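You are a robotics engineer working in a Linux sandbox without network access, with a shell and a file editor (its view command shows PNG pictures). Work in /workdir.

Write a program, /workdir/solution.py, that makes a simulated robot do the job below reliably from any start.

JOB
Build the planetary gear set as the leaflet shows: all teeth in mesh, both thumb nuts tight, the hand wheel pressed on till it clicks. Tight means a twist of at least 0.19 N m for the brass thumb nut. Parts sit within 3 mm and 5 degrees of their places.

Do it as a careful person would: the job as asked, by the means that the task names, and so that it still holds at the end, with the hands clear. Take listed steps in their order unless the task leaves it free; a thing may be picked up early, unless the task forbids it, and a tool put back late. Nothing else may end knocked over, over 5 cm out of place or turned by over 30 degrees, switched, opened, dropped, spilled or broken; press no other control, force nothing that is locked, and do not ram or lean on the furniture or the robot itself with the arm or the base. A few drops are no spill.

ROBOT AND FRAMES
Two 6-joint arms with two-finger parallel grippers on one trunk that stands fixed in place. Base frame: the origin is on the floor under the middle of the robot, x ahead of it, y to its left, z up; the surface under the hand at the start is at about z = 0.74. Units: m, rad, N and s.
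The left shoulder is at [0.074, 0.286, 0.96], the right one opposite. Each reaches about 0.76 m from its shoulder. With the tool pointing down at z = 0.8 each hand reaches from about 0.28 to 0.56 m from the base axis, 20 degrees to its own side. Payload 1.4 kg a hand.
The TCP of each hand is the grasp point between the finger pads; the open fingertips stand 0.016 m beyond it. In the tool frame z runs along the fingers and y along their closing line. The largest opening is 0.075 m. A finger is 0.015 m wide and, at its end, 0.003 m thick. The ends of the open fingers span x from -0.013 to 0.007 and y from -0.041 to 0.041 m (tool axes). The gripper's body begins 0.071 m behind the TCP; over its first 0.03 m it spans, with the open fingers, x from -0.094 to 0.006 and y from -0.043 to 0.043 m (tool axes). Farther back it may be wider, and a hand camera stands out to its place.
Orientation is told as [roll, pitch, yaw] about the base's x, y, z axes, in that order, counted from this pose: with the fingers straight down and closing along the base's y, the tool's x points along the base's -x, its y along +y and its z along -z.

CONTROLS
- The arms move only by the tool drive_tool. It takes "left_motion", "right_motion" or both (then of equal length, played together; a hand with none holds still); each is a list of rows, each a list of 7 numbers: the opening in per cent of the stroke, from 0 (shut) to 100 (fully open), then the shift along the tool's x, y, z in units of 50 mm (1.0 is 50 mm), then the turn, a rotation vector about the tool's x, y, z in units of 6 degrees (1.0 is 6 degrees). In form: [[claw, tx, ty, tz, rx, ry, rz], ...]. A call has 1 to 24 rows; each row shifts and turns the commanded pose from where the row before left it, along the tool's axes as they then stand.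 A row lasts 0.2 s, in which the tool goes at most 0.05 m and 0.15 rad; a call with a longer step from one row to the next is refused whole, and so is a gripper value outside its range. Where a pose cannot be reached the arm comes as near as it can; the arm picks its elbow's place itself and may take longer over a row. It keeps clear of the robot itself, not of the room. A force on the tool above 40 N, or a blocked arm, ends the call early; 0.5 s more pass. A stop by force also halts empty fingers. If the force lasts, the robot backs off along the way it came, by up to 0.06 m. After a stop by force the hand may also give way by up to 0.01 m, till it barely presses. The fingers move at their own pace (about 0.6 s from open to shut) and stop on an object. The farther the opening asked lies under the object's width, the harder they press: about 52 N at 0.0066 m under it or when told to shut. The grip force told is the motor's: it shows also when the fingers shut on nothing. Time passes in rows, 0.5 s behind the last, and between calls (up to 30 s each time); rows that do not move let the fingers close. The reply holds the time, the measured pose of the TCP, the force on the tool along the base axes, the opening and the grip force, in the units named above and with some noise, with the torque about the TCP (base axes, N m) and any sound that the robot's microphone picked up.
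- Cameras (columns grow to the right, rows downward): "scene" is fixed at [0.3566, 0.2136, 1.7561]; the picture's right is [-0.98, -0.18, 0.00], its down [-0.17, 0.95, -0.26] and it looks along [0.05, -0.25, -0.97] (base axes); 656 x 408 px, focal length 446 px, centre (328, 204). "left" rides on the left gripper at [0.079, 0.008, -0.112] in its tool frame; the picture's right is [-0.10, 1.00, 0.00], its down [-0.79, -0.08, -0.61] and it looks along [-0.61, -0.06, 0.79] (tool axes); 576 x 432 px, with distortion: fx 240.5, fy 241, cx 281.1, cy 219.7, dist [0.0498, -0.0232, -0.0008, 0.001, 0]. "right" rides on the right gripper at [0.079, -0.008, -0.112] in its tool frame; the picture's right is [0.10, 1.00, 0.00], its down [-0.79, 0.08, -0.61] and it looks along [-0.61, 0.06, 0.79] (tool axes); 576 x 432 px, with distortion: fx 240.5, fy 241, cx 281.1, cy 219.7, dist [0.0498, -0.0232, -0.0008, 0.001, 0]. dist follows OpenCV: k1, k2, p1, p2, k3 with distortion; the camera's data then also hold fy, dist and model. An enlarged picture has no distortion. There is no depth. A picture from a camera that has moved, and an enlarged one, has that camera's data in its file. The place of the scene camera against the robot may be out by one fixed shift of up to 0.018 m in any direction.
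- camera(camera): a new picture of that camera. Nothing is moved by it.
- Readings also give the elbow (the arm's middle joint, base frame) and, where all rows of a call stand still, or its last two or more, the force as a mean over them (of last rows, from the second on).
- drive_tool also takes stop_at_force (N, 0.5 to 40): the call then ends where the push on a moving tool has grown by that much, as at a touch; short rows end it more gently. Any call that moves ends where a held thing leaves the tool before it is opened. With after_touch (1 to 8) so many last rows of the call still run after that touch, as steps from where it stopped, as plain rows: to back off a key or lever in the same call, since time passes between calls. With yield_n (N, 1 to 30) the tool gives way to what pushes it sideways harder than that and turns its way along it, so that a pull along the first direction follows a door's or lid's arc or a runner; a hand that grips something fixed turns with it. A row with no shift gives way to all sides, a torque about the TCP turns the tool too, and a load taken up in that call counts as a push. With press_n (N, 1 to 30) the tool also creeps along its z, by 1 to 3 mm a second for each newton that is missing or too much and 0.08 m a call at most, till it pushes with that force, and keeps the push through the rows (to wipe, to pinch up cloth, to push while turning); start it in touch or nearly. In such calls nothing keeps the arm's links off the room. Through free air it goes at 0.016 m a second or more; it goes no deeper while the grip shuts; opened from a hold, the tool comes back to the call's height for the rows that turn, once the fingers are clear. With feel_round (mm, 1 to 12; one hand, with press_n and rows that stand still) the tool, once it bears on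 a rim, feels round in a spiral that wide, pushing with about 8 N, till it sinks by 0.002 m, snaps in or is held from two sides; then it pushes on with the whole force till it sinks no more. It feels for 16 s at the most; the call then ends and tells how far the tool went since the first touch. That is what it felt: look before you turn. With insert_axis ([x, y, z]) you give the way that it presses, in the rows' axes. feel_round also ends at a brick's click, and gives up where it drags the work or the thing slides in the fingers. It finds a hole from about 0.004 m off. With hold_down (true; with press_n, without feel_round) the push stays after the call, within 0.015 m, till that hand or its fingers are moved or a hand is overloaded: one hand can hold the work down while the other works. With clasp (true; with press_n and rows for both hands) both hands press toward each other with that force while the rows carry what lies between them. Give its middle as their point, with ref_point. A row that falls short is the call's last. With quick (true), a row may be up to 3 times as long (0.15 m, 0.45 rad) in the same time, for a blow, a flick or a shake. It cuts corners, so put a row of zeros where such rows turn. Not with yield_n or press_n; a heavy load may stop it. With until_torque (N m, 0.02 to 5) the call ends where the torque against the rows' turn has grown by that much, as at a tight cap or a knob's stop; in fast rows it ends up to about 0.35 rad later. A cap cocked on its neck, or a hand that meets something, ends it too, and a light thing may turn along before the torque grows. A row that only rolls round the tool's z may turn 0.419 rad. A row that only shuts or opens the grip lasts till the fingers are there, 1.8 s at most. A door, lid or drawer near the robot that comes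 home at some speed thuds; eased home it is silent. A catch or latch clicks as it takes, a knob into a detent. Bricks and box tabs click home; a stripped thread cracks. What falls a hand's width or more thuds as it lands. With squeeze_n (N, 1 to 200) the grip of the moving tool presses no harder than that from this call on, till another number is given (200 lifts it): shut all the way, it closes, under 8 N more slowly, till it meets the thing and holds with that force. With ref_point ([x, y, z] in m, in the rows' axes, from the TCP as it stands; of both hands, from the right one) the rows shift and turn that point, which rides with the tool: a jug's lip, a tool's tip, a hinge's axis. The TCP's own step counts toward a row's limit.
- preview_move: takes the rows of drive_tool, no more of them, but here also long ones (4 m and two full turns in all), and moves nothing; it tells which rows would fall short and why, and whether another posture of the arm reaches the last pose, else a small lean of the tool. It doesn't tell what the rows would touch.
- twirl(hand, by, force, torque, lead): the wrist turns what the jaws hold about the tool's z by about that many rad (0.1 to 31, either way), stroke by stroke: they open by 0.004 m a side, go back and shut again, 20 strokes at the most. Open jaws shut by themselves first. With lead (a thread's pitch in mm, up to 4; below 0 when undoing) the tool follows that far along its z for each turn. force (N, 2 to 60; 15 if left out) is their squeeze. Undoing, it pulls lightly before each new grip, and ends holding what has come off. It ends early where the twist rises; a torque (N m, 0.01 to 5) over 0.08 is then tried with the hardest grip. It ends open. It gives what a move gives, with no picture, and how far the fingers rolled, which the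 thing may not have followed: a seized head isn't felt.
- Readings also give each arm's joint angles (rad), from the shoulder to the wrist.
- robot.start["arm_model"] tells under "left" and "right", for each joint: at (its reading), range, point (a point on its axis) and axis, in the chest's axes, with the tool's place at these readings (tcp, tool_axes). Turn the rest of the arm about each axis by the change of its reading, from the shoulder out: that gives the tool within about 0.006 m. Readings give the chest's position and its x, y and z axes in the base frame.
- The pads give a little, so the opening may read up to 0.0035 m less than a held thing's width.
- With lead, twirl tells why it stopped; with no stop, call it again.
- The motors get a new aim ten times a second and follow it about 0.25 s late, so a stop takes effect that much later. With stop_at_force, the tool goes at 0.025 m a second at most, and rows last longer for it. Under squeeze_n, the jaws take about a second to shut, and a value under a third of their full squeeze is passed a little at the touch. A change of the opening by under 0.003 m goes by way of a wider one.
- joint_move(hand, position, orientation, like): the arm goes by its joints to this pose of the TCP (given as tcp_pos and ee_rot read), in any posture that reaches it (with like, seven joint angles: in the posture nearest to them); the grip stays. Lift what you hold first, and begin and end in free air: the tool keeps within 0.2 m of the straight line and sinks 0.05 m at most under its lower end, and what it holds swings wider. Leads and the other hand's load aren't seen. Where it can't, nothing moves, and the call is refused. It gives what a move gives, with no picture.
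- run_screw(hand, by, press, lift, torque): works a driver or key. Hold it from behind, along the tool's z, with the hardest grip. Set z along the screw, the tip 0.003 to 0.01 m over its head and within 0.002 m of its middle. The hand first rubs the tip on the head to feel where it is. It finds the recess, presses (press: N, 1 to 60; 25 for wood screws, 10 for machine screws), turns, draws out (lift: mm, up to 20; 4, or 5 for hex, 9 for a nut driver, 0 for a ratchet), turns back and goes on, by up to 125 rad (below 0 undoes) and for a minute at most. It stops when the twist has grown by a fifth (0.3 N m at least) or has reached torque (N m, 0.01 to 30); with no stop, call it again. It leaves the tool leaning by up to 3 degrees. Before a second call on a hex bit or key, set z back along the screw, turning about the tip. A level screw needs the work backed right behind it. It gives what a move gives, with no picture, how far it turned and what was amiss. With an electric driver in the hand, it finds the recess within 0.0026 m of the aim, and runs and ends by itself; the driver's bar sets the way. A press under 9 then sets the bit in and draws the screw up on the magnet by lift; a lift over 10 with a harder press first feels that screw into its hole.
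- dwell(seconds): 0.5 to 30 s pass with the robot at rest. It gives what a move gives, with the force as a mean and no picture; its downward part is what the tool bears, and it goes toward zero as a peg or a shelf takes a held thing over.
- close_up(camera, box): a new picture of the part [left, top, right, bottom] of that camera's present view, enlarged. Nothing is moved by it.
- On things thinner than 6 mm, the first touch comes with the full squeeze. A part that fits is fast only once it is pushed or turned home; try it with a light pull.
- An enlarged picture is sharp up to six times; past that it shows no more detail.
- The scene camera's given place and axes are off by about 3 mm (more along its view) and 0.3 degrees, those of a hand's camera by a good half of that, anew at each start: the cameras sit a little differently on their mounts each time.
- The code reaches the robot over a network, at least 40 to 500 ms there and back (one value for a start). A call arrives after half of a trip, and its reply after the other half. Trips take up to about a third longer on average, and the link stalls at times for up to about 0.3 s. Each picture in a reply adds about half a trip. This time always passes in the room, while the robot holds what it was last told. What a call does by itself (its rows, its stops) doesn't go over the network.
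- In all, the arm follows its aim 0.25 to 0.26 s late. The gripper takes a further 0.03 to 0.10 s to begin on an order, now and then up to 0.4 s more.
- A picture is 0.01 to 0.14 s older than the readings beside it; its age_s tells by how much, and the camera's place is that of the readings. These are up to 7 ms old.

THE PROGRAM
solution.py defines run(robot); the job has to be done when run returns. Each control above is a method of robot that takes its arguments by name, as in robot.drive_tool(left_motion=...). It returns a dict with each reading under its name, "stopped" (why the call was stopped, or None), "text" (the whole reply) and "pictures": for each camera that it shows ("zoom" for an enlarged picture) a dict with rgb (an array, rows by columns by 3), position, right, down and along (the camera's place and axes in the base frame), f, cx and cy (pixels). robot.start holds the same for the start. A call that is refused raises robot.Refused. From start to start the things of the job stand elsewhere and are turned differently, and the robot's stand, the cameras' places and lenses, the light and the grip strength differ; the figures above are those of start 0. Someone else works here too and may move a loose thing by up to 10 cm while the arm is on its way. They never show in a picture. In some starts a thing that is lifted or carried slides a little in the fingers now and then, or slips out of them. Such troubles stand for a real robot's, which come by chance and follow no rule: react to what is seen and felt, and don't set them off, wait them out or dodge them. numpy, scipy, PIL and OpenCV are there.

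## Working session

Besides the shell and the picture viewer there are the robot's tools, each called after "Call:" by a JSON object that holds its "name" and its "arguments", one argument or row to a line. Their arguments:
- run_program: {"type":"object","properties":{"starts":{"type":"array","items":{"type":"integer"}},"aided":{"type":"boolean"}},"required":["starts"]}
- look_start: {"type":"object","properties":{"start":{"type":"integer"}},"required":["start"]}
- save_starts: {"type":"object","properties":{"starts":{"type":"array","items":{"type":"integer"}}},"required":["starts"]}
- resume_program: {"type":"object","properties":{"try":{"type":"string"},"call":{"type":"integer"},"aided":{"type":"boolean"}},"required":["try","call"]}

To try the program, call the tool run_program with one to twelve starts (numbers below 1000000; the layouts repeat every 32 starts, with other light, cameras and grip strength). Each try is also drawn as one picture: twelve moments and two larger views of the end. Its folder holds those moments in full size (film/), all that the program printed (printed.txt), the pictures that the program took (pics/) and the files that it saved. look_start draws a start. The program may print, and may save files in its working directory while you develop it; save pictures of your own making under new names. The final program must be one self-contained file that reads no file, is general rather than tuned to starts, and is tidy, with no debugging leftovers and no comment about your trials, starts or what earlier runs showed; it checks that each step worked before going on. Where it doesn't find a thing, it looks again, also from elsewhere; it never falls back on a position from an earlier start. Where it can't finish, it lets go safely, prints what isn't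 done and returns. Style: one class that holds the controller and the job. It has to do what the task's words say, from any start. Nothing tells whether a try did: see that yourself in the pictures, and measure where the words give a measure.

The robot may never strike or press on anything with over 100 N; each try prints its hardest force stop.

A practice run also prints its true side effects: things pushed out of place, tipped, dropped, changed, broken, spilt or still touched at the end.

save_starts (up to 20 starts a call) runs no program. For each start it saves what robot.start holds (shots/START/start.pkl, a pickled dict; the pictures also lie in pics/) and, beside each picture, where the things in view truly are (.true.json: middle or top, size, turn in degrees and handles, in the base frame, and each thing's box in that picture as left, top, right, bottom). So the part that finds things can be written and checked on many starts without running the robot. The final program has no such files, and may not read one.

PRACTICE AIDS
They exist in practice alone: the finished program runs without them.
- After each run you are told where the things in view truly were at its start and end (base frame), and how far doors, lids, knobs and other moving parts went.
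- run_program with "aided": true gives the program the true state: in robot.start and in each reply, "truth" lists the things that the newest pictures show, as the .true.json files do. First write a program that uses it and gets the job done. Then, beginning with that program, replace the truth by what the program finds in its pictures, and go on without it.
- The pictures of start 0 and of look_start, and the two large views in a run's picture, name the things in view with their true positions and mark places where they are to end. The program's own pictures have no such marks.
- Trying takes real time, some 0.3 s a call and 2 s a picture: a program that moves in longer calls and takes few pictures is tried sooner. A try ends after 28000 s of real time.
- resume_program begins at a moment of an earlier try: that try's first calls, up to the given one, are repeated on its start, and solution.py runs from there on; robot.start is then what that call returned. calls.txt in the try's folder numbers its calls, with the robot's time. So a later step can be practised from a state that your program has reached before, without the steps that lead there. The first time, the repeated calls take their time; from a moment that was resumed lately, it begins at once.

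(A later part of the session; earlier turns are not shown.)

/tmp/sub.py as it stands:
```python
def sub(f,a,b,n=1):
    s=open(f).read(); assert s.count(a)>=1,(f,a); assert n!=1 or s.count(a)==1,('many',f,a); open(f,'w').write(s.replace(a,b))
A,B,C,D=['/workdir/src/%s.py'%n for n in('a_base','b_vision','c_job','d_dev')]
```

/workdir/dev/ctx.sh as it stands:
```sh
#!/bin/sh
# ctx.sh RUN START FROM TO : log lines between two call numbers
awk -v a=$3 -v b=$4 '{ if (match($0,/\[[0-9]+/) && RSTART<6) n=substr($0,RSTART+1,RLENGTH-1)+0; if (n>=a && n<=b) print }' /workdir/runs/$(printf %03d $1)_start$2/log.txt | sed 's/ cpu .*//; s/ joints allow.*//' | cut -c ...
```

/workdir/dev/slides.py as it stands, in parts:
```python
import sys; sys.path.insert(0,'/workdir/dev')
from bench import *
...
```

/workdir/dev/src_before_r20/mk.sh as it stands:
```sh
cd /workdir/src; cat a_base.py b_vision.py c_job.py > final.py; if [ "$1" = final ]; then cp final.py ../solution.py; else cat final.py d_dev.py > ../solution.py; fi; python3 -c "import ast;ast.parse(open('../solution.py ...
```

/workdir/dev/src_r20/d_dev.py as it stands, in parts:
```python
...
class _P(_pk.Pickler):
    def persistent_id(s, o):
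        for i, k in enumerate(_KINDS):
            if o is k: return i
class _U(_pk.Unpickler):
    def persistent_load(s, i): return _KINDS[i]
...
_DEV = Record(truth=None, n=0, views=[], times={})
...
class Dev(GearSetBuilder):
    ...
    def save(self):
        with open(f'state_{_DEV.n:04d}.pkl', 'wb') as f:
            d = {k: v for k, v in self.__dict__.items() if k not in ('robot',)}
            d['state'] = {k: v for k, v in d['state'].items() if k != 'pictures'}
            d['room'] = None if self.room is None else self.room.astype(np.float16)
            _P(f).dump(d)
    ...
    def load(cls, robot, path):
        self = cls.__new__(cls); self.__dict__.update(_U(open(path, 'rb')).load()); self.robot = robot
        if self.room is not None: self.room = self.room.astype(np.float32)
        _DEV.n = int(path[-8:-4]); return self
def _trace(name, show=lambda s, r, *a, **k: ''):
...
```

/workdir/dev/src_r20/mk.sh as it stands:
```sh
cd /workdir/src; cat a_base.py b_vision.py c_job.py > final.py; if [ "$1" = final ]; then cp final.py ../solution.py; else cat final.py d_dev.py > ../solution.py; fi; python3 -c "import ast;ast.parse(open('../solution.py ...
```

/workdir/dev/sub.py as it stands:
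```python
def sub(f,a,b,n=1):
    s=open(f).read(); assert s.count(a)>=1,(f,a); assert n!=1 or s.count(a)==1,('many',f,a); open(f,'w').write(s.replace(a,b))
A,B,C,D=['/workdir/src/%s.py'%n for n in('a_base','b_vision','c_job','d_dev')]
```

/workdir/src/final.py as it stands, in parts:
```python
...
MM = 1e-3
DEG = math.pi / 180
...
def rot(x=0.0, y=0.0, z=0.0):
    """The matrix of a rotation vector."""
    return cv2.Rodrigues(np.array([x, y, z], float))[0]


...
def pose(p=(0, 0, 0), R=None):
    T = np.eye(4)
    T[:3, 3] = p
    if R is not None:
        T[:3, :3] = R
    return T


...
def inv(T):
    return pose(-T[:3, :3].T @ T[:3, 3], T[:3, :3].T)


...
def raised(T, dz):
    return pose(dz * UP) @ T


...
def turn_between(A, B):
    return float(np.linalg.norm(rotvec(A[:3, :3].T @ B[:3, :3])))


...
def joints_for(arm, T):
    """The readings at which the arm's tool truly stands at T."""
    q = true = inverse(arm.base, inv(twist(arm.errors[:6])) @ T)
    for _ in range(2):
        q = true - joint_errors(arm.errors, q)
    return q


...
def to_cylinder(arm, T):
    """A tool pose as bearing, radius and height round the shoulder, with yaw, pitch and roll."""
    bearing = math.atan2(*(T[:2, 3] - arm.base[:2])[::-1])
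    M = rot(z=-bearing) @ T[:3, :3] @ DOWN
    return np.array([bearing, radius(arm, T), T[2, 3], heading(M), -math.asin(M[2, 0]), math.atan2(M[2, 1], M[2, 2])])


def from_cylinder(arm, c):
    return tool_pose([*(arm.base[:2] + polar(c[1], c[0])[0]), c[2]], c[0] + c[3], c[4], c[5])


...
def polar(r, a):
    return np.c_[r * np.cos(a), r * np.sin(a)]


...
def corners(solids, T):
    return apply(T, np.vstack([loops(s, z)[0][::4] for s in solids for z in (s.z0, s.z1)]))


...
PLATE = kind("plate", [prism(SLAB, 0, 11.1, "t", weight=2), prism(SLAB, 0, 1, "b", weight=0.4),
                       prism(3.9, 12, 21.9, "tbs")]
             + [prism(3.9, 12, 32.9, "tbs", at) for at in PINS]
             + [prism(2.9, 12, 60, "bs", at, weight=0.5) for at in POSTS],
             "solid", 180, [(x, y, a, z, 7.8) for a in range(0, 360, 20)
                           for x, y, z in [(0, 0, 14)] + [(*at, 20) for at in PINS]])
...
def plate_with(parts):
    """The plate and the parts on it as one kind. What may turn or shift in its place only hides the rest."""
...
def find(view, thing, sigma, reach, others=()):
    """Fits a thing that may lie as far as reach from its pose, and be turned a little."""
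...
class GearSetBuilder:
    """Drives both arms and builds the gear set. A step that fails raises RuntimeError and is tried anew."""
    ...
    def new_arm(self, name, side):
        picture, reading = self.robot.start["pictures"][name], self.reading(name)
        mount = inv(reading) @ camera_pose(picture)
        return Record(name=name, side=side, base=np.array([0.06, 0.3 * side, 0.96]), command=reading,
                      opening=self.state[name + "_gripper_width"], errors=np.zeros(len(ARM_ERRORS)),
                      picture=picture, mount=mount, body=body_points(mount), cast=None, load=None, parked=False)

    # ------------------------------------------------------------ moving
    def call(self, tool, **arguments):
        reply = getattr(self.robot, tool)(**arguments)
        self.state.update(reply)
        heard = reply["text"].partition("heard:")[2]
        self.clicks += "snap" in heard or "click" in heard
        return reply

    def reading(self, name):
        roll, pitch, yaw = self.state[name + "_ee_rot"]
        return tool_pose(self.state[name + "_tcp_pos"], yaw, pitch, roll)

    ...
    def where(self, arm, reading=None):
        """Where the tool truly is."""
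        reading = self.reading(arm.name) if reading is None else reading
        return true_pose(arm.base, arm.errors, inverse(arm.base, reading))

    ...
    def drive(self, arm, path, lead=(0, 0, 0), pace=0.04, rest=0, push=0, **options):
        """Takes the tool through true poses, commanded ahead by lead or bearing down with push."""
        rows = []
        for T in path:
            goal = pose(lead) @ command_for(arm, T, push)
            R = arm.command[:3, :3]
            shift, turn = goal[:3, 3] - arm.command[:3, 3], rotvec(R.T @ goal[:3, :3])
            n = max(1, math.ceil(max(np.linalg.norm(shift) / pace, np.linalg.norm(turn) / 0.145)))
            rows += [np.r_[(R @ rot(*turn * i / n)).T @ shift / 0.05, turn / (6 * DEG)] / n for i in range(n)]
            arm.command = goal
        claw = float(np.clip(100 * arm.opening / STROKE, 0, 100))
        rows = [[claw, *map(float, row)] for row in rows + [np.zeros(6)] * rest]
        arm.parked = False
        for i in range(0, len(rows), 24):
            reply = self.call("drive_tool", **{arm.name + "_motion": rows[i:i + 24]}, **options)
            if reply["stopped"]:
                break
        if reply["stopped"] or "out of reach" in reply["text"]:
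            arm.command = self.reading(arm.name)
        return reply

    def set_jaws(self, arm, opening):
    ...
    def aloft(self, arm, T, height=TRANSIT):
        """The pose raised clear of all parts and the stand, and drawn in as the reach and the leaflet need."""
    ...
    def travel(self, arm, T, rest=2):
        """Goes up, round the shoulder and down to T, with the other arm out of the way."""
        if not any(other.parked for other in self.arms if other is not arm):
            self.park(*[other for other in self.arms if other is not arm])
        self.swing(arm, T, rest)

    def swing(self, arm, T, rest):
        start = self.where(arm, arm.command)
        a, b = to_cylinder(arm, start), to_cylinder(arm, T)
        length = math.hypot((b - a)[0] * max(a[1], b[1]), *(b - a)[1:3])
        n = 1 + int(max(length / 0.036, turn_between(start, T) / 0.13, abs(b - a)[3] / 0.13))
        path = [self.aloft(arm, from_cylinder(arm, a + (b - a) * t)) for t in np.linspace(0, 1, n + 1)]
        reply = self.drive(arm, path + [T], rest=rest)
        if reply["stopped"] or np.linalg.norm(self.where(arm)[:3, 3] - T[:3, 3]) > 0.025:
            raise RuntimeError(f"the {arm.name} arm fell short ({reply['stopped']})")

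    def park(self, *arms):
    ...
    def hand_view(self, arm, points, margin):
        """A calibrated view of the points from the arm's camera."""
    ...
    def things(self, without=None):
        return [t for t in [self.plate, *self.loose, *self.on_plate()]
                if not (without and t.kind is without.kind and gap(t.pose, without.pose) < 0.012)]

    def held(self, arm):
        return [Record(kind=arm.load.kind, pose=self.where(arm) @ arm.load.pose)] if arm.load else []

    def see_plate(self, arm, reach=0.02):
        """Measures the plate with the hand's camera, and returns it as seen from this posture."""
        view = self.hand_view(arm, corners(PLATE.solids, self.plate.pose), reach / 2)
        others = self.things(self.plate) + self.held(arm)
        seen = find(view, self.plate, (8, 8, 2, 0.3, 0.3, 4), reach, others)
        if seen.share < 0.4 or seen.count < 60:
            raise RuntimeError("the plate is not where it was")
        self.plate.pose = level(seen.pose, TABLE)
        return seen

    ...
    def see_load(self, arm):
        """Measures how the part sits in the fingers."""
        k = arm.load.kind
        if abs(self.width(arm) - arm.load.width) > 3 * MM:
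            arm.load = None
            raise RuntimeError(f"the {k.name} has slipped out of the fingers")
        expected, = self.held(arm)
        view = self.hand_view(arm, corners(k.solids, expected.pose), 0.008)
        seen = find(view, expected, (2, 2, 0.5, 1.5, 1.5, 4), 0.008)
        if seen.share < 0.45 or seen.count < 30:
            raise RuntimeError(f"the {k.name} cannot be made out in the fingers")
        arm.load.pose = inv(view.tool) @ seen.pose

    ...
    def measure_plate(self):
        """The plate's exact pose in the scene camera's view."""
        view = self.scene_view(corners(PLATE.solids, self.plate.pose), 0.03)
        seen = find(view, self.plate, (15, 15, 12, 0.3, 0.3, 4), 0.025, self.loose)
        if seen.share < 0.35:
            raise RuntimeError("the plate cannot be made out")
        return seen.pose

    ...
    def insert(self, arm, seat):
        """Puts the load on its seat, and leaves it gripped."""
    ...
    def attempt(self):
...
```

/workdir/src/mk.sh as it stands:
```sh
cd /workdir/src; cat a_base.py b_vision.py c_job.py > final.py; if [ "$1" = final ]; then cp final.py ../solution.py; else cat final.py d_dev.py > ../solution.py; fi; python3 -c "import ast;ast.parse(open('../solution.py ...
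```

```bash
cd /workdir; cat > /tmp/e2.py <<'E'
import sys; sys.path.insert(0,'/workdir/dev')
from sub import *
sub(C,'''cast=None, load=None, parked=False)''','''cast=None, load=None,
                      parked=False, adrift=False)''')
sub(C,'''        if reply["stopped"] or "out of reach" in reply["text"]:
            arm.command = self.reading(arm.name)
        return reply
''','''            arm.adrift |= "out of reach" in reply["text"]
        if reply["stopped"]:
            arm.command, arm.adrift = self.reading(arm.name), True
        return reply

    def resync(self, arm):
        """After a stop the robot's command is known only roughly; a move by the joints sets it anew."""
        state, name = self.state, arm.name
        arm.command, arm.adrift = self.reading(name), False
        self.call("joint_move", hand=name, position=list(state[name + "_tcp_pos"]),
                  orientation=list(state[name + "_ee_rot"]), like=list(state[name + "_joint angles"]))
''')
sub(C,'''        path = [self.aloft(arm, from_cylinder(arm, a + (b - a) * t)) for t in np.linspace(0, 1, n + 1)]
        reply''','''        path = [self.aloft(arm, from_cylinder(arm, a + (b - a) * t)) for t in np.linspace(0, 1, n + 1)]
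        if arm.adrift:
            self.drive(arm, path[:1], rest=1)
            self.resync(arm)
        reply''')
sub(C,'''        view = self.hand_view(arm, corners(PLATE.solids, self.plate.pose), reach / 2)
        others = self.things(self.plate) + self.held(arm)
        seen = find(view, self.plate, (8, 8, 2, 0.3, 0.3, 4), reach, others)
        if seen.share < 0.4 or seen.count < 60:
''','''        view = self.hand_view(arm, corners(PLATE.solids, self.plate.pose), reach / 2)
        expected = Record(kind=plate_with(self.fitted), pose=self.plate.pose)
        seen = find(view, expected, (8, 8, 2, 0.3, 0.3, 4), reach, self.loose + self.held(arm))
        if seen.share < 0.56 or seen.count < 80:
''')
sub(C,'''        seen = find(view, self.plate, (15, 15, 12, 0.3, 0.3, 4), 0.025, self.loose)''','''        seen = find(view, self.plate, (15, 15, 12, 0.3, 0.3, 4), 0.025, self.loose)''')
sub(C,'''        if seen.share < 0.45 or seen.count < 30:''','''        if seen.share < 0.45 or seen.count < 18:''')
sub(D,'''        for i, k in enumerate(_KINDS):
            if o is k: return i
''','''        for i, k in enumerate(_KINDS):
            if o is k or (isinstance(o, Record) and getattr(o, 'name', 0) == 'plate' and i == 0): return i
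''')
sub(D,'''        _DEV.n = int(path[-8:-4]); return self''','''        for a in self.arms: a.adrift = getattr(a, 'adrift', False)
        for k, v in GearSetBuilder(robot).__dict__.items() if 'scene' in robot.start.get('pictures', {}) and 'left' in robot.start['pictures'] else (): self.__dict__.setdefault(k, v)
        _DEV.n = int(path[-8:-4]); return self''')
E
python3 /tmp/e2.py; grep -n "STATE\|pick " runs/020_start4/log.txt | sed -n 14,30p | cut -c1-100;  grep -n "STATE\|pick " runs/020_start1/log.txt | sed -n 8,22p | cut -c1-100; grep -n "STATE\|pick " runs/020_start10/log.txt | sed -n 1,12p | cut -c1-100; sh dev/ctx.sh 20 4 325 392
```

```text
122:[246-257] pick planet gear right tilt 0 cost 3.5 w 17.1 cpu 0.5
136:STATE 282 t 467.3 14:16:22
140:STATE 292 t 486.9 14:16:42
146:[296-306] pick planet gear right tilt 20 cost 7.0 w 17.0 cpu 0.7
158:STATE 323 t 528.1 14:17:58
164:[328-340] pick planet gear right tilt 30 cost 9.1 w 16.5 cpu 0.4
193:STATE 394 t 633.1 14:21:14
198:STATE 407 t 658.1 14:22:00
204:[411-423] pick planet gear left tilt 0 cost 3.6 w 16.9 cpu 0.7
217:STATE 442 t 710.2 14:23:37
223:[447-458] pick ring gear left tilt 0 cost 0.5 w 7.1 cpu 2.2
240:STATE 480 t 762.7 14:25:14
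247:STATE 495 t 787.5 14:25:48
252:STATE 507 t 808.2 14:26:22
258:[511-522] pick spacer sleeve left tilt 0 cost 3.2 w 15.0 cpu 0.5
279:STATE 557 t 872.9 14:28:25
286:STATE 573 t 900.5 14:28:57
72:[137-148] pick planet gear right tilt 0 cost 3.1 w 16.9 cpu 0.5
82:STATE 167 t 292.2 14:13:20
88:[172-183] pick planet gear right tilt 0 cost 3.3 w 16.7 cpu 0.5
99:STATE 199 t 337.7 14:14:30
105:[204-214] pick planet gear right tilt 0 cost 5.5 w 16.7 cpu 0.5
124:STATE 246 t 402.6 14:16:14
130:[251-261] pick planet gear right tilt 30 cost 9.1 w 16.8 cpu 0.8
157:STATE 315 t 508.6 14:19:28
162:STATE 328 t 533.5 14:20:10
168:[332-342] pick planet gear left tilt 0 cost 3.5 w 16.6 cpu 0.5
181:STATE 358 t 577.0 14:21:19
188:[362-373] pick ring gear left tilt 0 cost 0.5 w 6.9 cpu 2.0
202:STATE 391 t 629.9 14:23:04
209:STATE 409 t 657.0 14:23:39
214:STATE 417 t 669.3 14:24:02
1:STATE 0 t 0.0 14:05:56
31:STATE 66 t 120.2 14:08:48
40:[69-82] pick planet gear left tilt 0 cost 0.5 w 16.6 cpu 0.9
43:STATE 90 t 157.2 14:09:43
51:[94-105] pick bridge left tilt 0 cost 0.6 w 32.7 cpu 0.6
54:STATE 113 t 191.2 14:10:31
62:STATE 134 t 223.5 14:11:14
70:STATE 154 t 258.8 14:11:57
77:[159-169] pick sun gear left tilt 0 cost 0.1 w 13.5 cpu 0.5
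98:STATE 209 t 323.4 14:13:47
104:[214-225] pick planet gear right tilt 0 cost 3.1 w 16.9 cpu 0.5
117:STATE 245 t 363.8 14:14:52
   [331] planet gear 0.90/275 d [-0.2 -1.8 -0.2] r [-0.2  0.2 10.2] at (620.2 -258.3 739.8 yaw 10.2 lean 0.3) TRUE [ 0.8 -1.8  0.2] tilt 0
   [334] planet gear 0.90/265 d [-0.3 -0.6  0.1] r [-0.1  0.1 -0. ] at (619.9 -258.9 739.8 yaw 10.1 lean 0.2) TRUE [ 1.1 -1.1  0.2] tilt 0
[334-337] settle err [-0.9  0.  -2.1] 0.7 lead [ 2.1  1.2 -2.1]
   [340] planet gear 0.88/173 d [-0.4  0.4 -0.1] r [-0.2  0.1 -0.1] at (618.2 -258.9 756.2 yaw 10.1 lean 0.4) TRUE [ 0.8 -2.2 -0.2] tilt 0
[328-340] pick planet gear right tilt 30 cost 9.1 w 16.5
   [342] planet gear 0.87/172 d [-0.4  0.1 -0.4] r [0.1 0.2 0.1] at (448.2 48.0 811.1 yaw 24.2 lean 0.8) TRUE [ 0.7 -3.1 -0.1] tilt 1
   [343] plate 0.93/283 d [ 1.3 -0.4  0.6] r [ 0.2  0.  -0.1] at (415.9 52.8 740.6 yaw 39.5 lean 0.2) TRUE [ 0.  -3.8 -0.6] tilt 0
[344-345] settle err [ 0.2  0.2 -0.7] 0.4 lead [ 0.8 -0.3 -0.8]
   [346] planet gear 0.87/171 d [-0.6  0.7 -0.1] r [-0.  -0.1 -0.1] at (451.5 50.1 775.7 yaw 23.8 lean 0.2) TRUE [ 0.6 -3.2 -0.7] tilt 0
   [347] plate 0.95/220 d [ 0.6 -0.   0.4] r [ 0.   0.2 -0. ] at (416.5 52.8 740.4 yaw 39.5 lean 0.2) TRUE [-0.6 -3.9 -0.4] tilt 0
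[347-351] lower left 22.3 err [ 5.5  4.7 22.3] 2.0 lead [-4.8 -5.  -9.6] F [0.2, -0.4, 3.4]
   [354] planet gear 0.86/170 d [-0.6 -0.1 -0.4] r [-0.1  0.2  0.1] at (450.5 48.0 811.4 yaw 24.1 lean 0.6) TRUE [ 1.4 -4.1 -0.4] tilt 1
   [355] plate 0.93/289 d [-1.8  0.5  0.9] r [0.2 0.  0.1] at (414.7 53.3 740.9 yaw 39.6 lean 0.2) TRUE [ 1.3 -4.3 -0.9] tilt 0
[356-359] settle err [-1.6  0.1 -1.7] 0.3 lead [1.8 0.1 1.9]
   [360] planet gear 0.86/170 d [ 0.4 -0.  -0.2] r [0.1 0.  0. ] at (449.4 49.8 774.9 yaw 24.1 lean 0.2) TRUE [ 1.6 -3.8  0.1] tilt 0
   [361] plate 0.95/211 d [0.5 0.8 0.3] r [0.  0.1 0. ] at (415.2 54.1 740.3 yaw 39.6 lean 0.1) TRUE [ 0.7 -5.2 -0.3] tilt 0
[361-363] settle err [-0.2  0.  -0.7] 0.1 lead [ 0.9 -0.7  0.6]
   [364] planet gear 0.87/171 d [-0.3 -0.2 -0.5] r [0.1 0.1 0.1] at (450.6 50.6 775.0 yaw 24.3 lean 0.1) TRUE [ 1.4 -3.6 -0. ] tilt 0
   [365] plate 0.95/218 d [ 0.4 -0.1  0.4] r [0.1 0.2 0. ] at (415.7 54.1 740.4 yaw 39.7 lean 0.2) TRUE [ 0.2 -5.1 -0.4] tilt 0
[365-367] settle err [-0.1 -0.1 -0.6] 0.2 lead [ 1.4 -0.   0.8]
   [368] planet gear 0.84/167 d [ 0.1  0.2 -0.4] r [-0.1  0.  -0.1] at (451.6 50.8 775.3 yaw 24.1 lean 0.1) TRUE [ 1.4 -3.9 -0.3] tilt 0
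   [369] plate 0.97/226 d [ 0.3 -0.2  0.5] r [ 0.1  0.2 -0.1] at (415.9 53.8 740.5 yaw 39.6 lean 0.2) TRUE [-0.  -4.9 -0.5] tilt 0
[369-373] lower left 22.1 err [ 5.4  4.  22.1] 1.7 lead [-4.  -4.  -8.3] F [0.8, 0.5, 1.4]
   [376] planet gear 0.84/168 d [-0.1 -0.  -0.3] r [-0.1  0.1 -0. ] at (451.9 49.7 811.5 yaw 24.2 lean 0.5) TRUE [ 1.1 -3.8 -0.5] tilt 0
   [377] plate 0.89/281 d [-1.1 -0.5  0.8] r [ 0.2 -0.   0. ] at (414.8 53.3 740.8 yaw 39.6 lean 0.2) TRUE [ 1.1 -4.2 -0.8] tilt 0
[378-380] settle err [-0.3 -0.2 -1.2] 0.2 lead [1.6 1.3 1.7]
   [381] planet gear 0.84/166 d [ 1.4 -1.2 -0.1] r [-0.  -0.1 -0.2] at (451.8 48.4 775.4 yaw 24.0 lean 0.1) TRUE [ 0.2 -2.4 -0.4] tilt 0
   [382] plate 0.98/223 d [0.7 0.7 0.4] r [0.1 0.1 0. ] at (415.5 54.0 740.4 yaw 39.6 lean 0.2) TRUE [ 0.4 -5.  -0.4] tilt 0
[382-385] settle err [-1.1 -0.4 -2.1] 0.2 lead [0.8 0.6 1.8]
   [386] planet gear 0.86/171 d [ 0.6 -0.5 -0.1] r [-0.1 -0.1 -0.1] at (450.9 49.7 774.2 yaw 24.1 lean 0.2) TRUE [ 1.1 -3.7 -0.2] tilt 0
   [387] plate 0.99/238 d [-0.8 -0.2  0.6] r [0.1 0.  0. ] at (414.7 53.8 740.6 yaw 39.7 lean 0.1) TRUE [ 1.3 -4.8 -0.6] tilt 0
[387-391] lower left 19.7 err [ 0.1 -0.6 19.7] 0.5 lead [ 0.7  1.3 -6.4] F [-2.0, -2.0, 2.7]
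TROUBLE: the planet gear does not go on
STATE 394 t 633.1 14:21:14
```

```bash
cd /workdir; cat > src/cfg.py <<'E'
STATE=None
def main(d):
    rnd=np.random.default_rng(1)
    def st(arm,T,tag):
        e=(d.where(arm)-T)[:3,3]; b=to_cylinder(arm,T)[0]; R=rot(z=-b)
        print(f'      {tag:6s} err(rad,tan,z) {R@e*1e3} turn {turn_between(d.where(arm),T)/DEG:.1f} lead {R@d.lead(arm)*1e3} F {R@d.state[arm.name+"_contact_force"]} t {d.state["clock"]}')
    def H(arm,T): return d.where(arm)[2,3]-T[2,3]
    def trial(arm,seat,method,off):
        k=arm.load.kind; D=k.entry
        d.travel(arm,raised(d.plate.pose@seat@inv(arm.load.pose),D+0.012)) if arm.adrift else d.drive(arm,[raised(d.plate.pose@seat@inv(arm.load.pose),D+0.011)],pace=0.006,rest=1)
        d.see_load(arm); T0=d.see_plate(arm).pose@seat@inv(arm.load.pose)
        a=rnd.uniform(0,6.28); T=pose([*polar(off*MM,a)[0],0])@T0
        print(f'   TRIAL {k.name} {arm.name} tilt {arm.load.key[2]} elbow {joints_for(arm,T)[2]:.2f} {method} off {off} dir {(a-to_cylinder(arm,T)[0])/DEG%360:.0f}')
        st(arm,T0,'hover')
        d.drive(arm,[raised(T,D+0.006)],d.lead(arm)*[1,1,0]-[0,0,0.001],pace=0.003); st(arm,T0,'+6')
        for h in (3.5,1.5):
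            d.drive(arm,[raised(T,D+h*MM)],d.lead(arm),pace=0.002); st(arm,T0,f'+{h}')
        lead=d.lead(arm)
        d.drive(arm,[raised(T,D-0.003)],lead,pace=0.002); st(arm,T0,'-3')
        if H(arm,T)>D-0.0015:
            d.drive(arm,[raised(T,D-0.001)],lead,pace=0.002,push=2.5); st(arm,T0,'push')
        t0=d.state['clock']; first=H(arm,T)<D-0.0025
        if not first:
            h=H(arm,T)
            if method=='feel':
                ax=[float(v) for v in d.reading(arm.name)[:3,:3].T@[0,0,-1]]
                r=d.drive(arm,[],rest=2,press_n=4,feel_round=4,insert_axis=ax); print('      TEXT',[l for l in r['text'].splitlines() if not l.startswith(('left_','right_','clock','chest'))])
                arm.command,arm.adrift=d.reading(arm.name),True
                st(arm,T0,'felt')
            if method=='spiral':
                for R in (4,6.5):
                    d.drive(arm,[pose([*polar(R*MM*min(1,(i+1)/3,(20-i)/3),i*math.tau/8)[0],h])@T for i in range(21)],lead*[0,0,1],push=1.5); st(arm,T0,f'R{R}')
                    if H(arm,T)<D-0.0025: break
        ok=H(arm,T)<D-0.0025
        print(f'   RESULT {k.name} tilt {arm.load.key[2]} {method} off {off} first {first} ok {ok} dt {d.state["clock"]-t0:.0f}')
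        d.drive(arm,[raised(d.where(arm),0.002)],pace=0.004); d.drive(arm,[raised(T0,D+0.02)],pace=0.006)
    def insert(arm,seat):
        d.travel(arm,d.aloft(arm,d.plate.pose@seat@inv(arm.load.pose))); d.see_load(arm); d.see_plate(arm)
        for method,off in [('spiral',0),('feel',0),('spiral',0),('spiral',1.2),('feel',1.2),('spiral',2),('feel',2),('spiral',2.5),('feel',2.5)]:
            trial(arm,seat,method,off)
        Dev.insert(d,arm,seat)
    d.insert=insert
    def seat_holds(k,without=None):
        t=Dev.seat_holds(d,k,without)
        return {key:v for key,v in t.items() if key[2]==30} or t if len(d.fitted)==2 else t
    d.seat_holds=seat_holds
    for i in range(30):
        d.save(); print('STATE',_DEV.n,'t',d.state['clock'],_time.strftime('%H:%M:%S'))
        d.attempt()
        if len(d.fitted)==3 or d.troubles>=3: break
E
sh src/mk.sh
```

```text
(no output)
```

Call:
{"name": "run_program", "arguments": {
  "starts": [1,4,7,11,0,10]
}}

```text
start 1: the program crashed; ended at 0 s after 0 calls; force stops 0; side effects: none; picture: runs/022_start1/film.png
truly, at the start (base frame, m): gear plate middle [0.414, 0.114, 0.77], turned -176.0 degrees; sun gear middle [0.274, 0.424, 0.764], turned -12.0 degrees; planet gear middle [0.367, -0.114, 0.752], turned -47.0 degrees; planet gear middle [0.294, -0.179, 0.752], turned 171.0 degrees; planet gear middle [0.516, -0.054, 0.752], turned 75.0 degrees; planet gear middle [0.59, -0.099, 0.752], turned -48.0 degrees; ring gear middle [0.557, 0.418, 0.751], turned -19.0 degrees; spacer sleeve middle [0.367, 0.266, 0.754], turned 155.0 degrees; spacer sleeve middle [0.322, 0.493, 0.754], turned -46.0 degrees; gear bridge middle [0.234, 0.132, 0.744], turned 80.0 degrees; brass thumb nut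 middle [0.574, 0.227, 0.747], turned -48.0 degrees; brass thumb nut middle [0.613, 0.137, 0.747], turned -167.0 degrees; hand wheel middle [0.568, 0.033, 0.748], turned -18.0 degrees
truly, at the end (base frame, m): gear plate middle [0.414, 0.114, 0.77], turned -176.0 degrees; sun gear middle [0.274, 0.424, 0.764], turned -12.0 degrees; planet gear middle [0.367, -0.114, 0.752], turned -47.0 degrees; planet gear middle [0.294, -0.179, 0.752], turned 171.0 degrees; planet gear middle [0.516, -0.054, 0.752], turned 75.0 degrees; planet gear middle [0.59, -0.099, 0.752], turned -48.0 degrees; ring gear middle [0.557, 0.418, 0.751], turned -19.0 degrees; spacer sleeve middle [0.367, 0.266, 0.754], turned 155.0 degrees; spacer sleeve middle [0.322, 0.493, 0.754], turned -46.0 degrees; gear bridge middle [0.234, 0.132, 0.744], turned 80.0 degrees; brass thumb nut middle [0.574, 0.227, 0.747], turned -48.0 degrees; brass thumb nut middle [0.613, 0.137, 0.747], turned -167.0 degrees; hand wheel middle [0.568, 0.033, 0.748], turned -18.0 degrees
fitted 0 troubles 0 MB 113 TIMES {} cpu 1 wall 0 16:14:59
Traceback (most recent call last):
  File "solution.py", line 1577, in run
    try: cfg['main'](d)
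         ~~~~~~~~~~~^^^
  File "<string>", line 48, in main
  File "solution.py", line 1547, in save
    _P(f).dump(d)
    ~~~~~~~~~~^^^
AttributeError: Can't get local object 'main.<locals>.insert'

start 4: the program crashed; ended at 0 s after 0 calls; force stops 0; side effects: none; picture: runs/022_start4/film.png
truly, at the start (base frame, m): gear plate middle [0.571, -0.005, 0.77], turned 31.0 degrees; sun gear middle [0.371, 0.194, 0.764], turned 117.0 degrees; planet gear middle [0.329, -0.057, 0.752], turned -64.0 degrees; planet gear middle [0.318, -0.248, 0.752], turned 128.0 degrees; planet gear middle [0.621, -0.26, 0.752], turned 130.0 degrees; planet gear middle [0.47, -0.187, 0.752], turned 79.0 degrees; ring gear middle [0.547, 0.22, 0.751], turned -75.0 degrees; spacer sleeve middle [0.335, 0.122, 0.754], turned 129.0 degrees; spacer sleeve middle [0.348, 0.305, 0.754], turned 97.0 degrees; gear bridge middle [0.405, -0.048, 0.744], turned 91.0 degrees; brass thumb nut middle [0.534, -0.183, 0.747], turned -154.0 degrees; brass thumb nut middle [0.363, -0.176, 0.747], turned 89.0 degrees; hand wheel middle [0.43, -0.268, 0.748], turned -55.0 degrees
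truly, at the end (base frame, m): gear plate middle [0.571, -0.005, 0.77], turned 31.0 degrees; sun gear middle [0.371, 0.194, 0.764], turned 117.0 degrees; planet gear middle [0.329, -0.057, 0.752], turned -64.0 degrees; planet gear middle [0.318, -0.248, 0.752], turned 128.0 degrees; planet gear middle [0.621, -0.26, 0.752], turned 130.0 degrees; planet gear middle [0.47, -0.187, 0.752], turned 79.0 degrees; ring gear middle [0.547, 0.22, 0.751], turned -75.0 degrees; spacer sleeve middle [0.335, 0.122, 0.754], turned 129.0 degrees; spacer sleeve middle [0.348, 0.305, 0.754], turned 97.0 degrees; gear bridge middle [0.405, -0.048, 0.744], turned 91.0 degrees; brass thumb nut middle [0.534, -0.183, 0.747], turned -154.0 degrees; brass thumb nut middle [0.363, -0.176, 0.747], turned 89.0 degrees; hand wheel middle [0.43, -0.268, 0.748], turned -55.0 degrees
fitted 0 troubles 0 MB 113 TIMES {} cpu 1 wall 0 16:14:24
Traceback (most recent call last):
  File "solution.py", line 1577, in run
    try: cfg['main'](d)
         ~~~~~~~~~~~^^^
  File "<string>", line 48, in main
  File "solution.py", line 1547, in save
    _P(f).dump(d)
    ~~~~~~~~~~^^^
AttributeError: Can't get local object 'main.<locals>.insert'

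start 7: the program crashed; ended at 0 s after 0 calls; force stops 0; side effects: none; picture: runs/022_start7/film.png
truly, at the start (base frame, m): gear plate middle [0.455, 0.041, 0.77], turned -78.0 degrees; sun gear middle [0.297, 0.288, 0.764], turned -82.0 degrees; planet gear middle [0.405, -0.233, 0.752], turned 68.0 degrees; planet gear middle [0.255, -0.104, 0.752], turned -65.0 degrees; planet gear middle [0.511, -0.189, 0.752], turned 165.0 degrees; planet gear middle [0.268, -0.204, 0.752], turned 65.0 degrees; ring gear middle [0.505, 0.309, 0.751], turned 128.0 degrees; spacer sleeve middle [0.194, 0.174, 0.754], turned -119.0 degrees; spacer sleeve middle [0.217, 0.265, 0.754], turned 177.0 degrees; gear bridge middle [0.286, 0.12, 0.744], turned 110.0 degrees; brass thumb nut middle [0.45, -0.136, 0.747], turned -149.0 degrees; brass thumb nut middle [0.331, -0.124, 0.747], turned 46.0 degrees; hand wheel middle [0.58, -0.193, 0.748], turned -11.0 degrees; gear set leaflet middle [0.734, 0.022, 0.873], turned -94.0 degrees
truly, at the end (base frame, m): gear plate middle [0.455, 0.041, 0.77], turned -78.0 degrees; sun gear middle [0.297, 0.288, 0.764], turned -82.0 degrees; planet gear middle [0.405, -0.233, 0.752], turned 68.0 degrees; planet gear middle [0.255, -0.104, 0.752], turned -65.0 degrees; planet gear middle [0.511, -0.189, 0.752], turned 165.0 degrees; planet gear middle [0.268, -0.204, 0.752], turned 65.0 degrees; ring gear middle [0.505, 0.309, 0.751], turned 128.0 degrees; spacer sleeve middle [0.194, 0.174, 0.754], turned -119.0 degrees; spacer sleeve middle [0.217, 0.265, 0.754], turned 177.0 degrees; gear bridge middle [0.286, 0.12, 0.744], turned 110.0 degrees; brass thumb nut middle [0.45, -0.136, 0.747], turned -149.0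 degrees; brass thumb nut middle [0.331, -0.124, 0.747], turned 46.0 degrees; hand wheel middle [0.58, -0.193, 0.748], turned -11.0 degrees; gear set leaflet middle [0.734, 0.022, 0.873], turned -94.0 degrees
fitted 0 troubles 0 MB 113 TIMES {} cpu 0 wall 0 16:14:27
Traceback (most recent call last):
  File "solution.py", line 1577, in run
    try: cfg['main'](d)
         ~~~~~~~~~~~^^^
  File "<string>", line 48, in main
  File "solution.py", line 1547, in save
    _P(f).dump(d)
    ~~~~~~~~~~^^^
AttributeError: Can't get local object 'main.<locals>.insert'

start 11: the program crashed; ended at 0 s after 0 calls; force stops 0; side effects: none; picture: runs/022_start11/film.png
truly, at the start (base frame, m): gear plate middle [0.501, -0.076, 0.77], turned -85.0 degrees; sun gear middle [0.659, 0.045, 0.764], turned 162.0 degrees; planet gear middle [0.46, -0.253, 0.752], turned -93.0 degrees; planet gear middle [0.337, -0.345, 0.752], turned -24.0 degrees; planet gear middle [0.547, -0.256, 0.752], turned -104.0 degrees; planet gear middle [0.477, -0.349, 0.752], turned -20.0 degrees; ring gear middle [0.612, 0.217, 0.751], turned 176.0 degrees; spacer sleeve middle [0.253, 0.121, 0.754], turned 133.0 degrees; spacer sleeve middle [0.269, 0.074, 0.754], turned -81.0 degrees; gear bridge middle [0.346, -0.049, 0.744], turned -100.0 degrees; brass thumb nut middle [0.302, -0.21, 0.747], turned -165.0 degrees; brass thumb nut middle [0.622, -0.28, 0.747], turned -12.0 degrees; hand wheel middle [0.667, -0.115, 0.748], turned 21.0 degrees
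truly, at the end (base frame, m): gear plate middle [0.501, -0.076, 0.77], turned -85.0 degrees; sun gear middle [0.659, 0.045, 0.764], turned 162.0 degrees; planet gear middle [0.46, -0.253, 0.752], turned -93.0 degrees; planet gear middle [0.337, -0.345, 0.752], turned -24.0 degrees; planet gear middle [0.547, -0.256, 0.752], turned -104.0 degrees; planet gear middle [0.477, -0.349, 0.752], turned -20.0 degrees; ring gear middle [0.612, 0.217, 0.751], turned 176.0 degrees; spacer sleeve middle [0.253, 0.121, 0.754], turned 133.0 degrees; spacer sleeve middle [0.269, 0.074, 0.754], turned -81.0 degrees; gear bridge middle [0.346, -0.049, 0.744], turned -100.0 degrees; brass thumb nut middle [0.302, -0.21, 0.747], turned -165.0 degrees; brass thumb nut middle [0.622, -0.28, 0.747], turned -12.0 degrees; hand wheel middle [0.667, -0.115, 0.748], turned 21.0 degrees
fitted 0 troubles 0 MB 113 TIMES {} cpu 1 wall 0 16:14:29
Traceback (most recent call last):
  File "solution.py", line 1577, in run
    try: cfg['main'](d)
         ~~~~~~~~~~~^^^
  File "<string>", line 48, in main
  File "solution.py", line 1547, in save
    _P(f).dump(d)
    ~~~~~~~~~~^^^
AttributeError: Can't get local object 'main.<locals>.insert'

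start 0: the program crashed; ended at 0 s after 0 calls; force stops 0; side effects: none; picture: runs/022_start0/film.png
truly, at the start (base frame, m): gear plate middle [0.478, -0.077, 0.77], turned 70.0 degrees; sun gear middle [0.441, 0.101, 0.764], turned 158.0 degrees; planet gear middle [0.426, -0.295, 0.752], turned -76.0 degrees; planet gear middle [0.641, -0.191, 0.752], turned -30.0 degrees; planet gear middle [0.346, -0.325, 0.752], turned -142.0 degrees; planet gear middle [0.668, -0.292, 0.752], turned -38.0 degrees; ring gear middle [0.582, 0.19, 0.751], turned 152.0 degrees; spacer sleeve middle [0.445, 0.32, 0.754], turned 40.0 degrees; spacer sleeve middle [0.382, 0.163, 0.754], turned 104.0 degrees; gear bridge middle [0.32, -0.161, 0.744], turned -83.0 degrees; brass thumb nut middle [0.573, -0.335, 0.747], turned -37.0 degrees; brass thumb nut middle [0.627, -0.117, 0.747], turned -166.0 degrees; hand wheel middle [0.527, -0.269, 0.748], turned -8.0 degrees
truly, at the end (base frame, m): gear plate middle [0.478, -0.077, 0.77], turned 70.0 degrees; sun gear middle [0.441, 0.101, 0.764], turned 158.0 degrees; planet gear middle [0.426, -0.295, 0.752], turned -76.0 degrees; planet gear middle [0.641, -0.191, 0.752], turned -30.0 degrees; planet gear middle [0.346, -0.325, 0.752], turned -142.0 degrees; planet gear middle [0.668, -0.292, 0.752], turned -38.0 degrees; ring gear middle [0.582, 0.19, 0.751], turned 152.0 degrees; spacer sleeve middle [0.445, 0.32, 0.754], turned 40.0 degrees; spacer sleeve middle [0.382, 0.163, 0.754], turned 104.0 degrees; gear bridge middle [0.32, -0.161, 0.744], turned -83.0 degrees; brass thumb nut middle [0.573, -0.335, 0.747], turned -37.0 degrees; brass thumb nut middle [0.627, -0.117, 0.747], turned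 -166.0 degrees; hand wheel middle [0.527, -0.269, 0.748], turned -8.0 degrees
fitted 0 troubles 0 MB 113 TIMES {} cpu 1 wall 0 16:14:55
Traceback (most recent call last):
  File "solution.py", line 1577, in run
    try: cfg['main'](d)
         ~~~~~~~~~~~^^^
  File "<string>", line 48, in main
  File "solution.py", line 1547, in save
    _P(f).dump(d)
    ~~~~~~~~~~^^^
AttributeError: Can't get local object 'main.<locals>.insert'

start 10: the program crashed; ended at 0 s after 0 calls; force stops 0; side effects: none; picture: runs/022_start10/film.png
truly, at the start (base frame, m): gear plate middle [0.53, 0.025, 0.77], turned -90.0 degrees; sun gear middle [0.435, 0.397, 0.764], turned 68.0 degrees; planet gear middle [0.422, -0.129, 0.752], turned 7.0 degrees; planet gear middle [0.488, -0.222, 0.752], turned -92.0 degrees; planet gear middle [0.412, -0.035, 0.752], turned 87.0 degrees; planet gear middle [0.712, -0.121, 0.752], turned 166.0 degrees; ring gear middle [0.578, 0.244, 0.751], turned 143.0 degrees; spacer sleeve middle [0.415, 0.153, 0.754], turned -21.0 degrees; spacer sleeve middle [0.416, 0.253, 0.754], turned 102.0 degrees; gear bridge middle [0.342, 0.016, 0.744], turned -99.0 degrees; brass thumb nut middle [0.555, -0.213, 0.747], turned -25.0 degrees; brass thumb nut middle [0.402, -0.196, 0.747], turned 106.0 degrees; hand wheel middle [0.68, -0.021, 0.748], turned 165.0 degrees
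truly, at the end (base frame, m): gear plate middle [0.53, 0.025, 0.77], turned -90.0 degrees; sun gear middle [0.435, 0.397, 0.764], turned 68.0 degrees; planet gear middle [0.422, -0.129, 0.752], turned 7.0 degrees; planet gear middle [0.488, -0.222, 0.752], turned -92.0 degrees; planet gear middle [0.412, -0.035, 0.752], turned 87.0 degrees; planet gear middle [0.712, -0.121, 0.752], turned 166.0 degrees; ring gear middle [0.578, 0.244, 0.751], turned 143.0 degrees; spacer sleeve middle [0.415, 0.153, 0.754], turned -21.0 degrees; spacer sleeve middle [0.416, 0.253, 0.754], turned 102.0 degrees; gear bridge middle [0.342, 0.016, 0.744], turned -99.0 degrees; brass thumb nut middle [0.555, -0.213, 0.747], turned -25.0 degrees; brass thumb nut middle [0.402, -0.196, 0.747], turned 106.0 degrees; hand wheel middle [0.68, -0.021, 0.748], turned 165.0 degrees
fitted 0 troubles 0 MB 113 TIMES {} cpu 1 wall 0 16:14:28
Traceback (most recent call last):
  File "solution.py", line 1577, in run
    try: cfg['main'](d)
         ~~~~~~~~~~~^^^
  File "<string>", line 48, in main
  File "solution.py", line 1547, in save
    _P(f).dump(d)
    ~~~~~~~~~~^^^
AttributeError: Can't get local object 'main.<locals>.insert'
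```

```bash
cd /workdir; sed -i "s/if k not in ('robot',)}/if k != 'robot' and not callable(v)}/" src/d_dev.py; sh src/mk.sh; rm -rf runs/022_*
```

```text
(no output)
```

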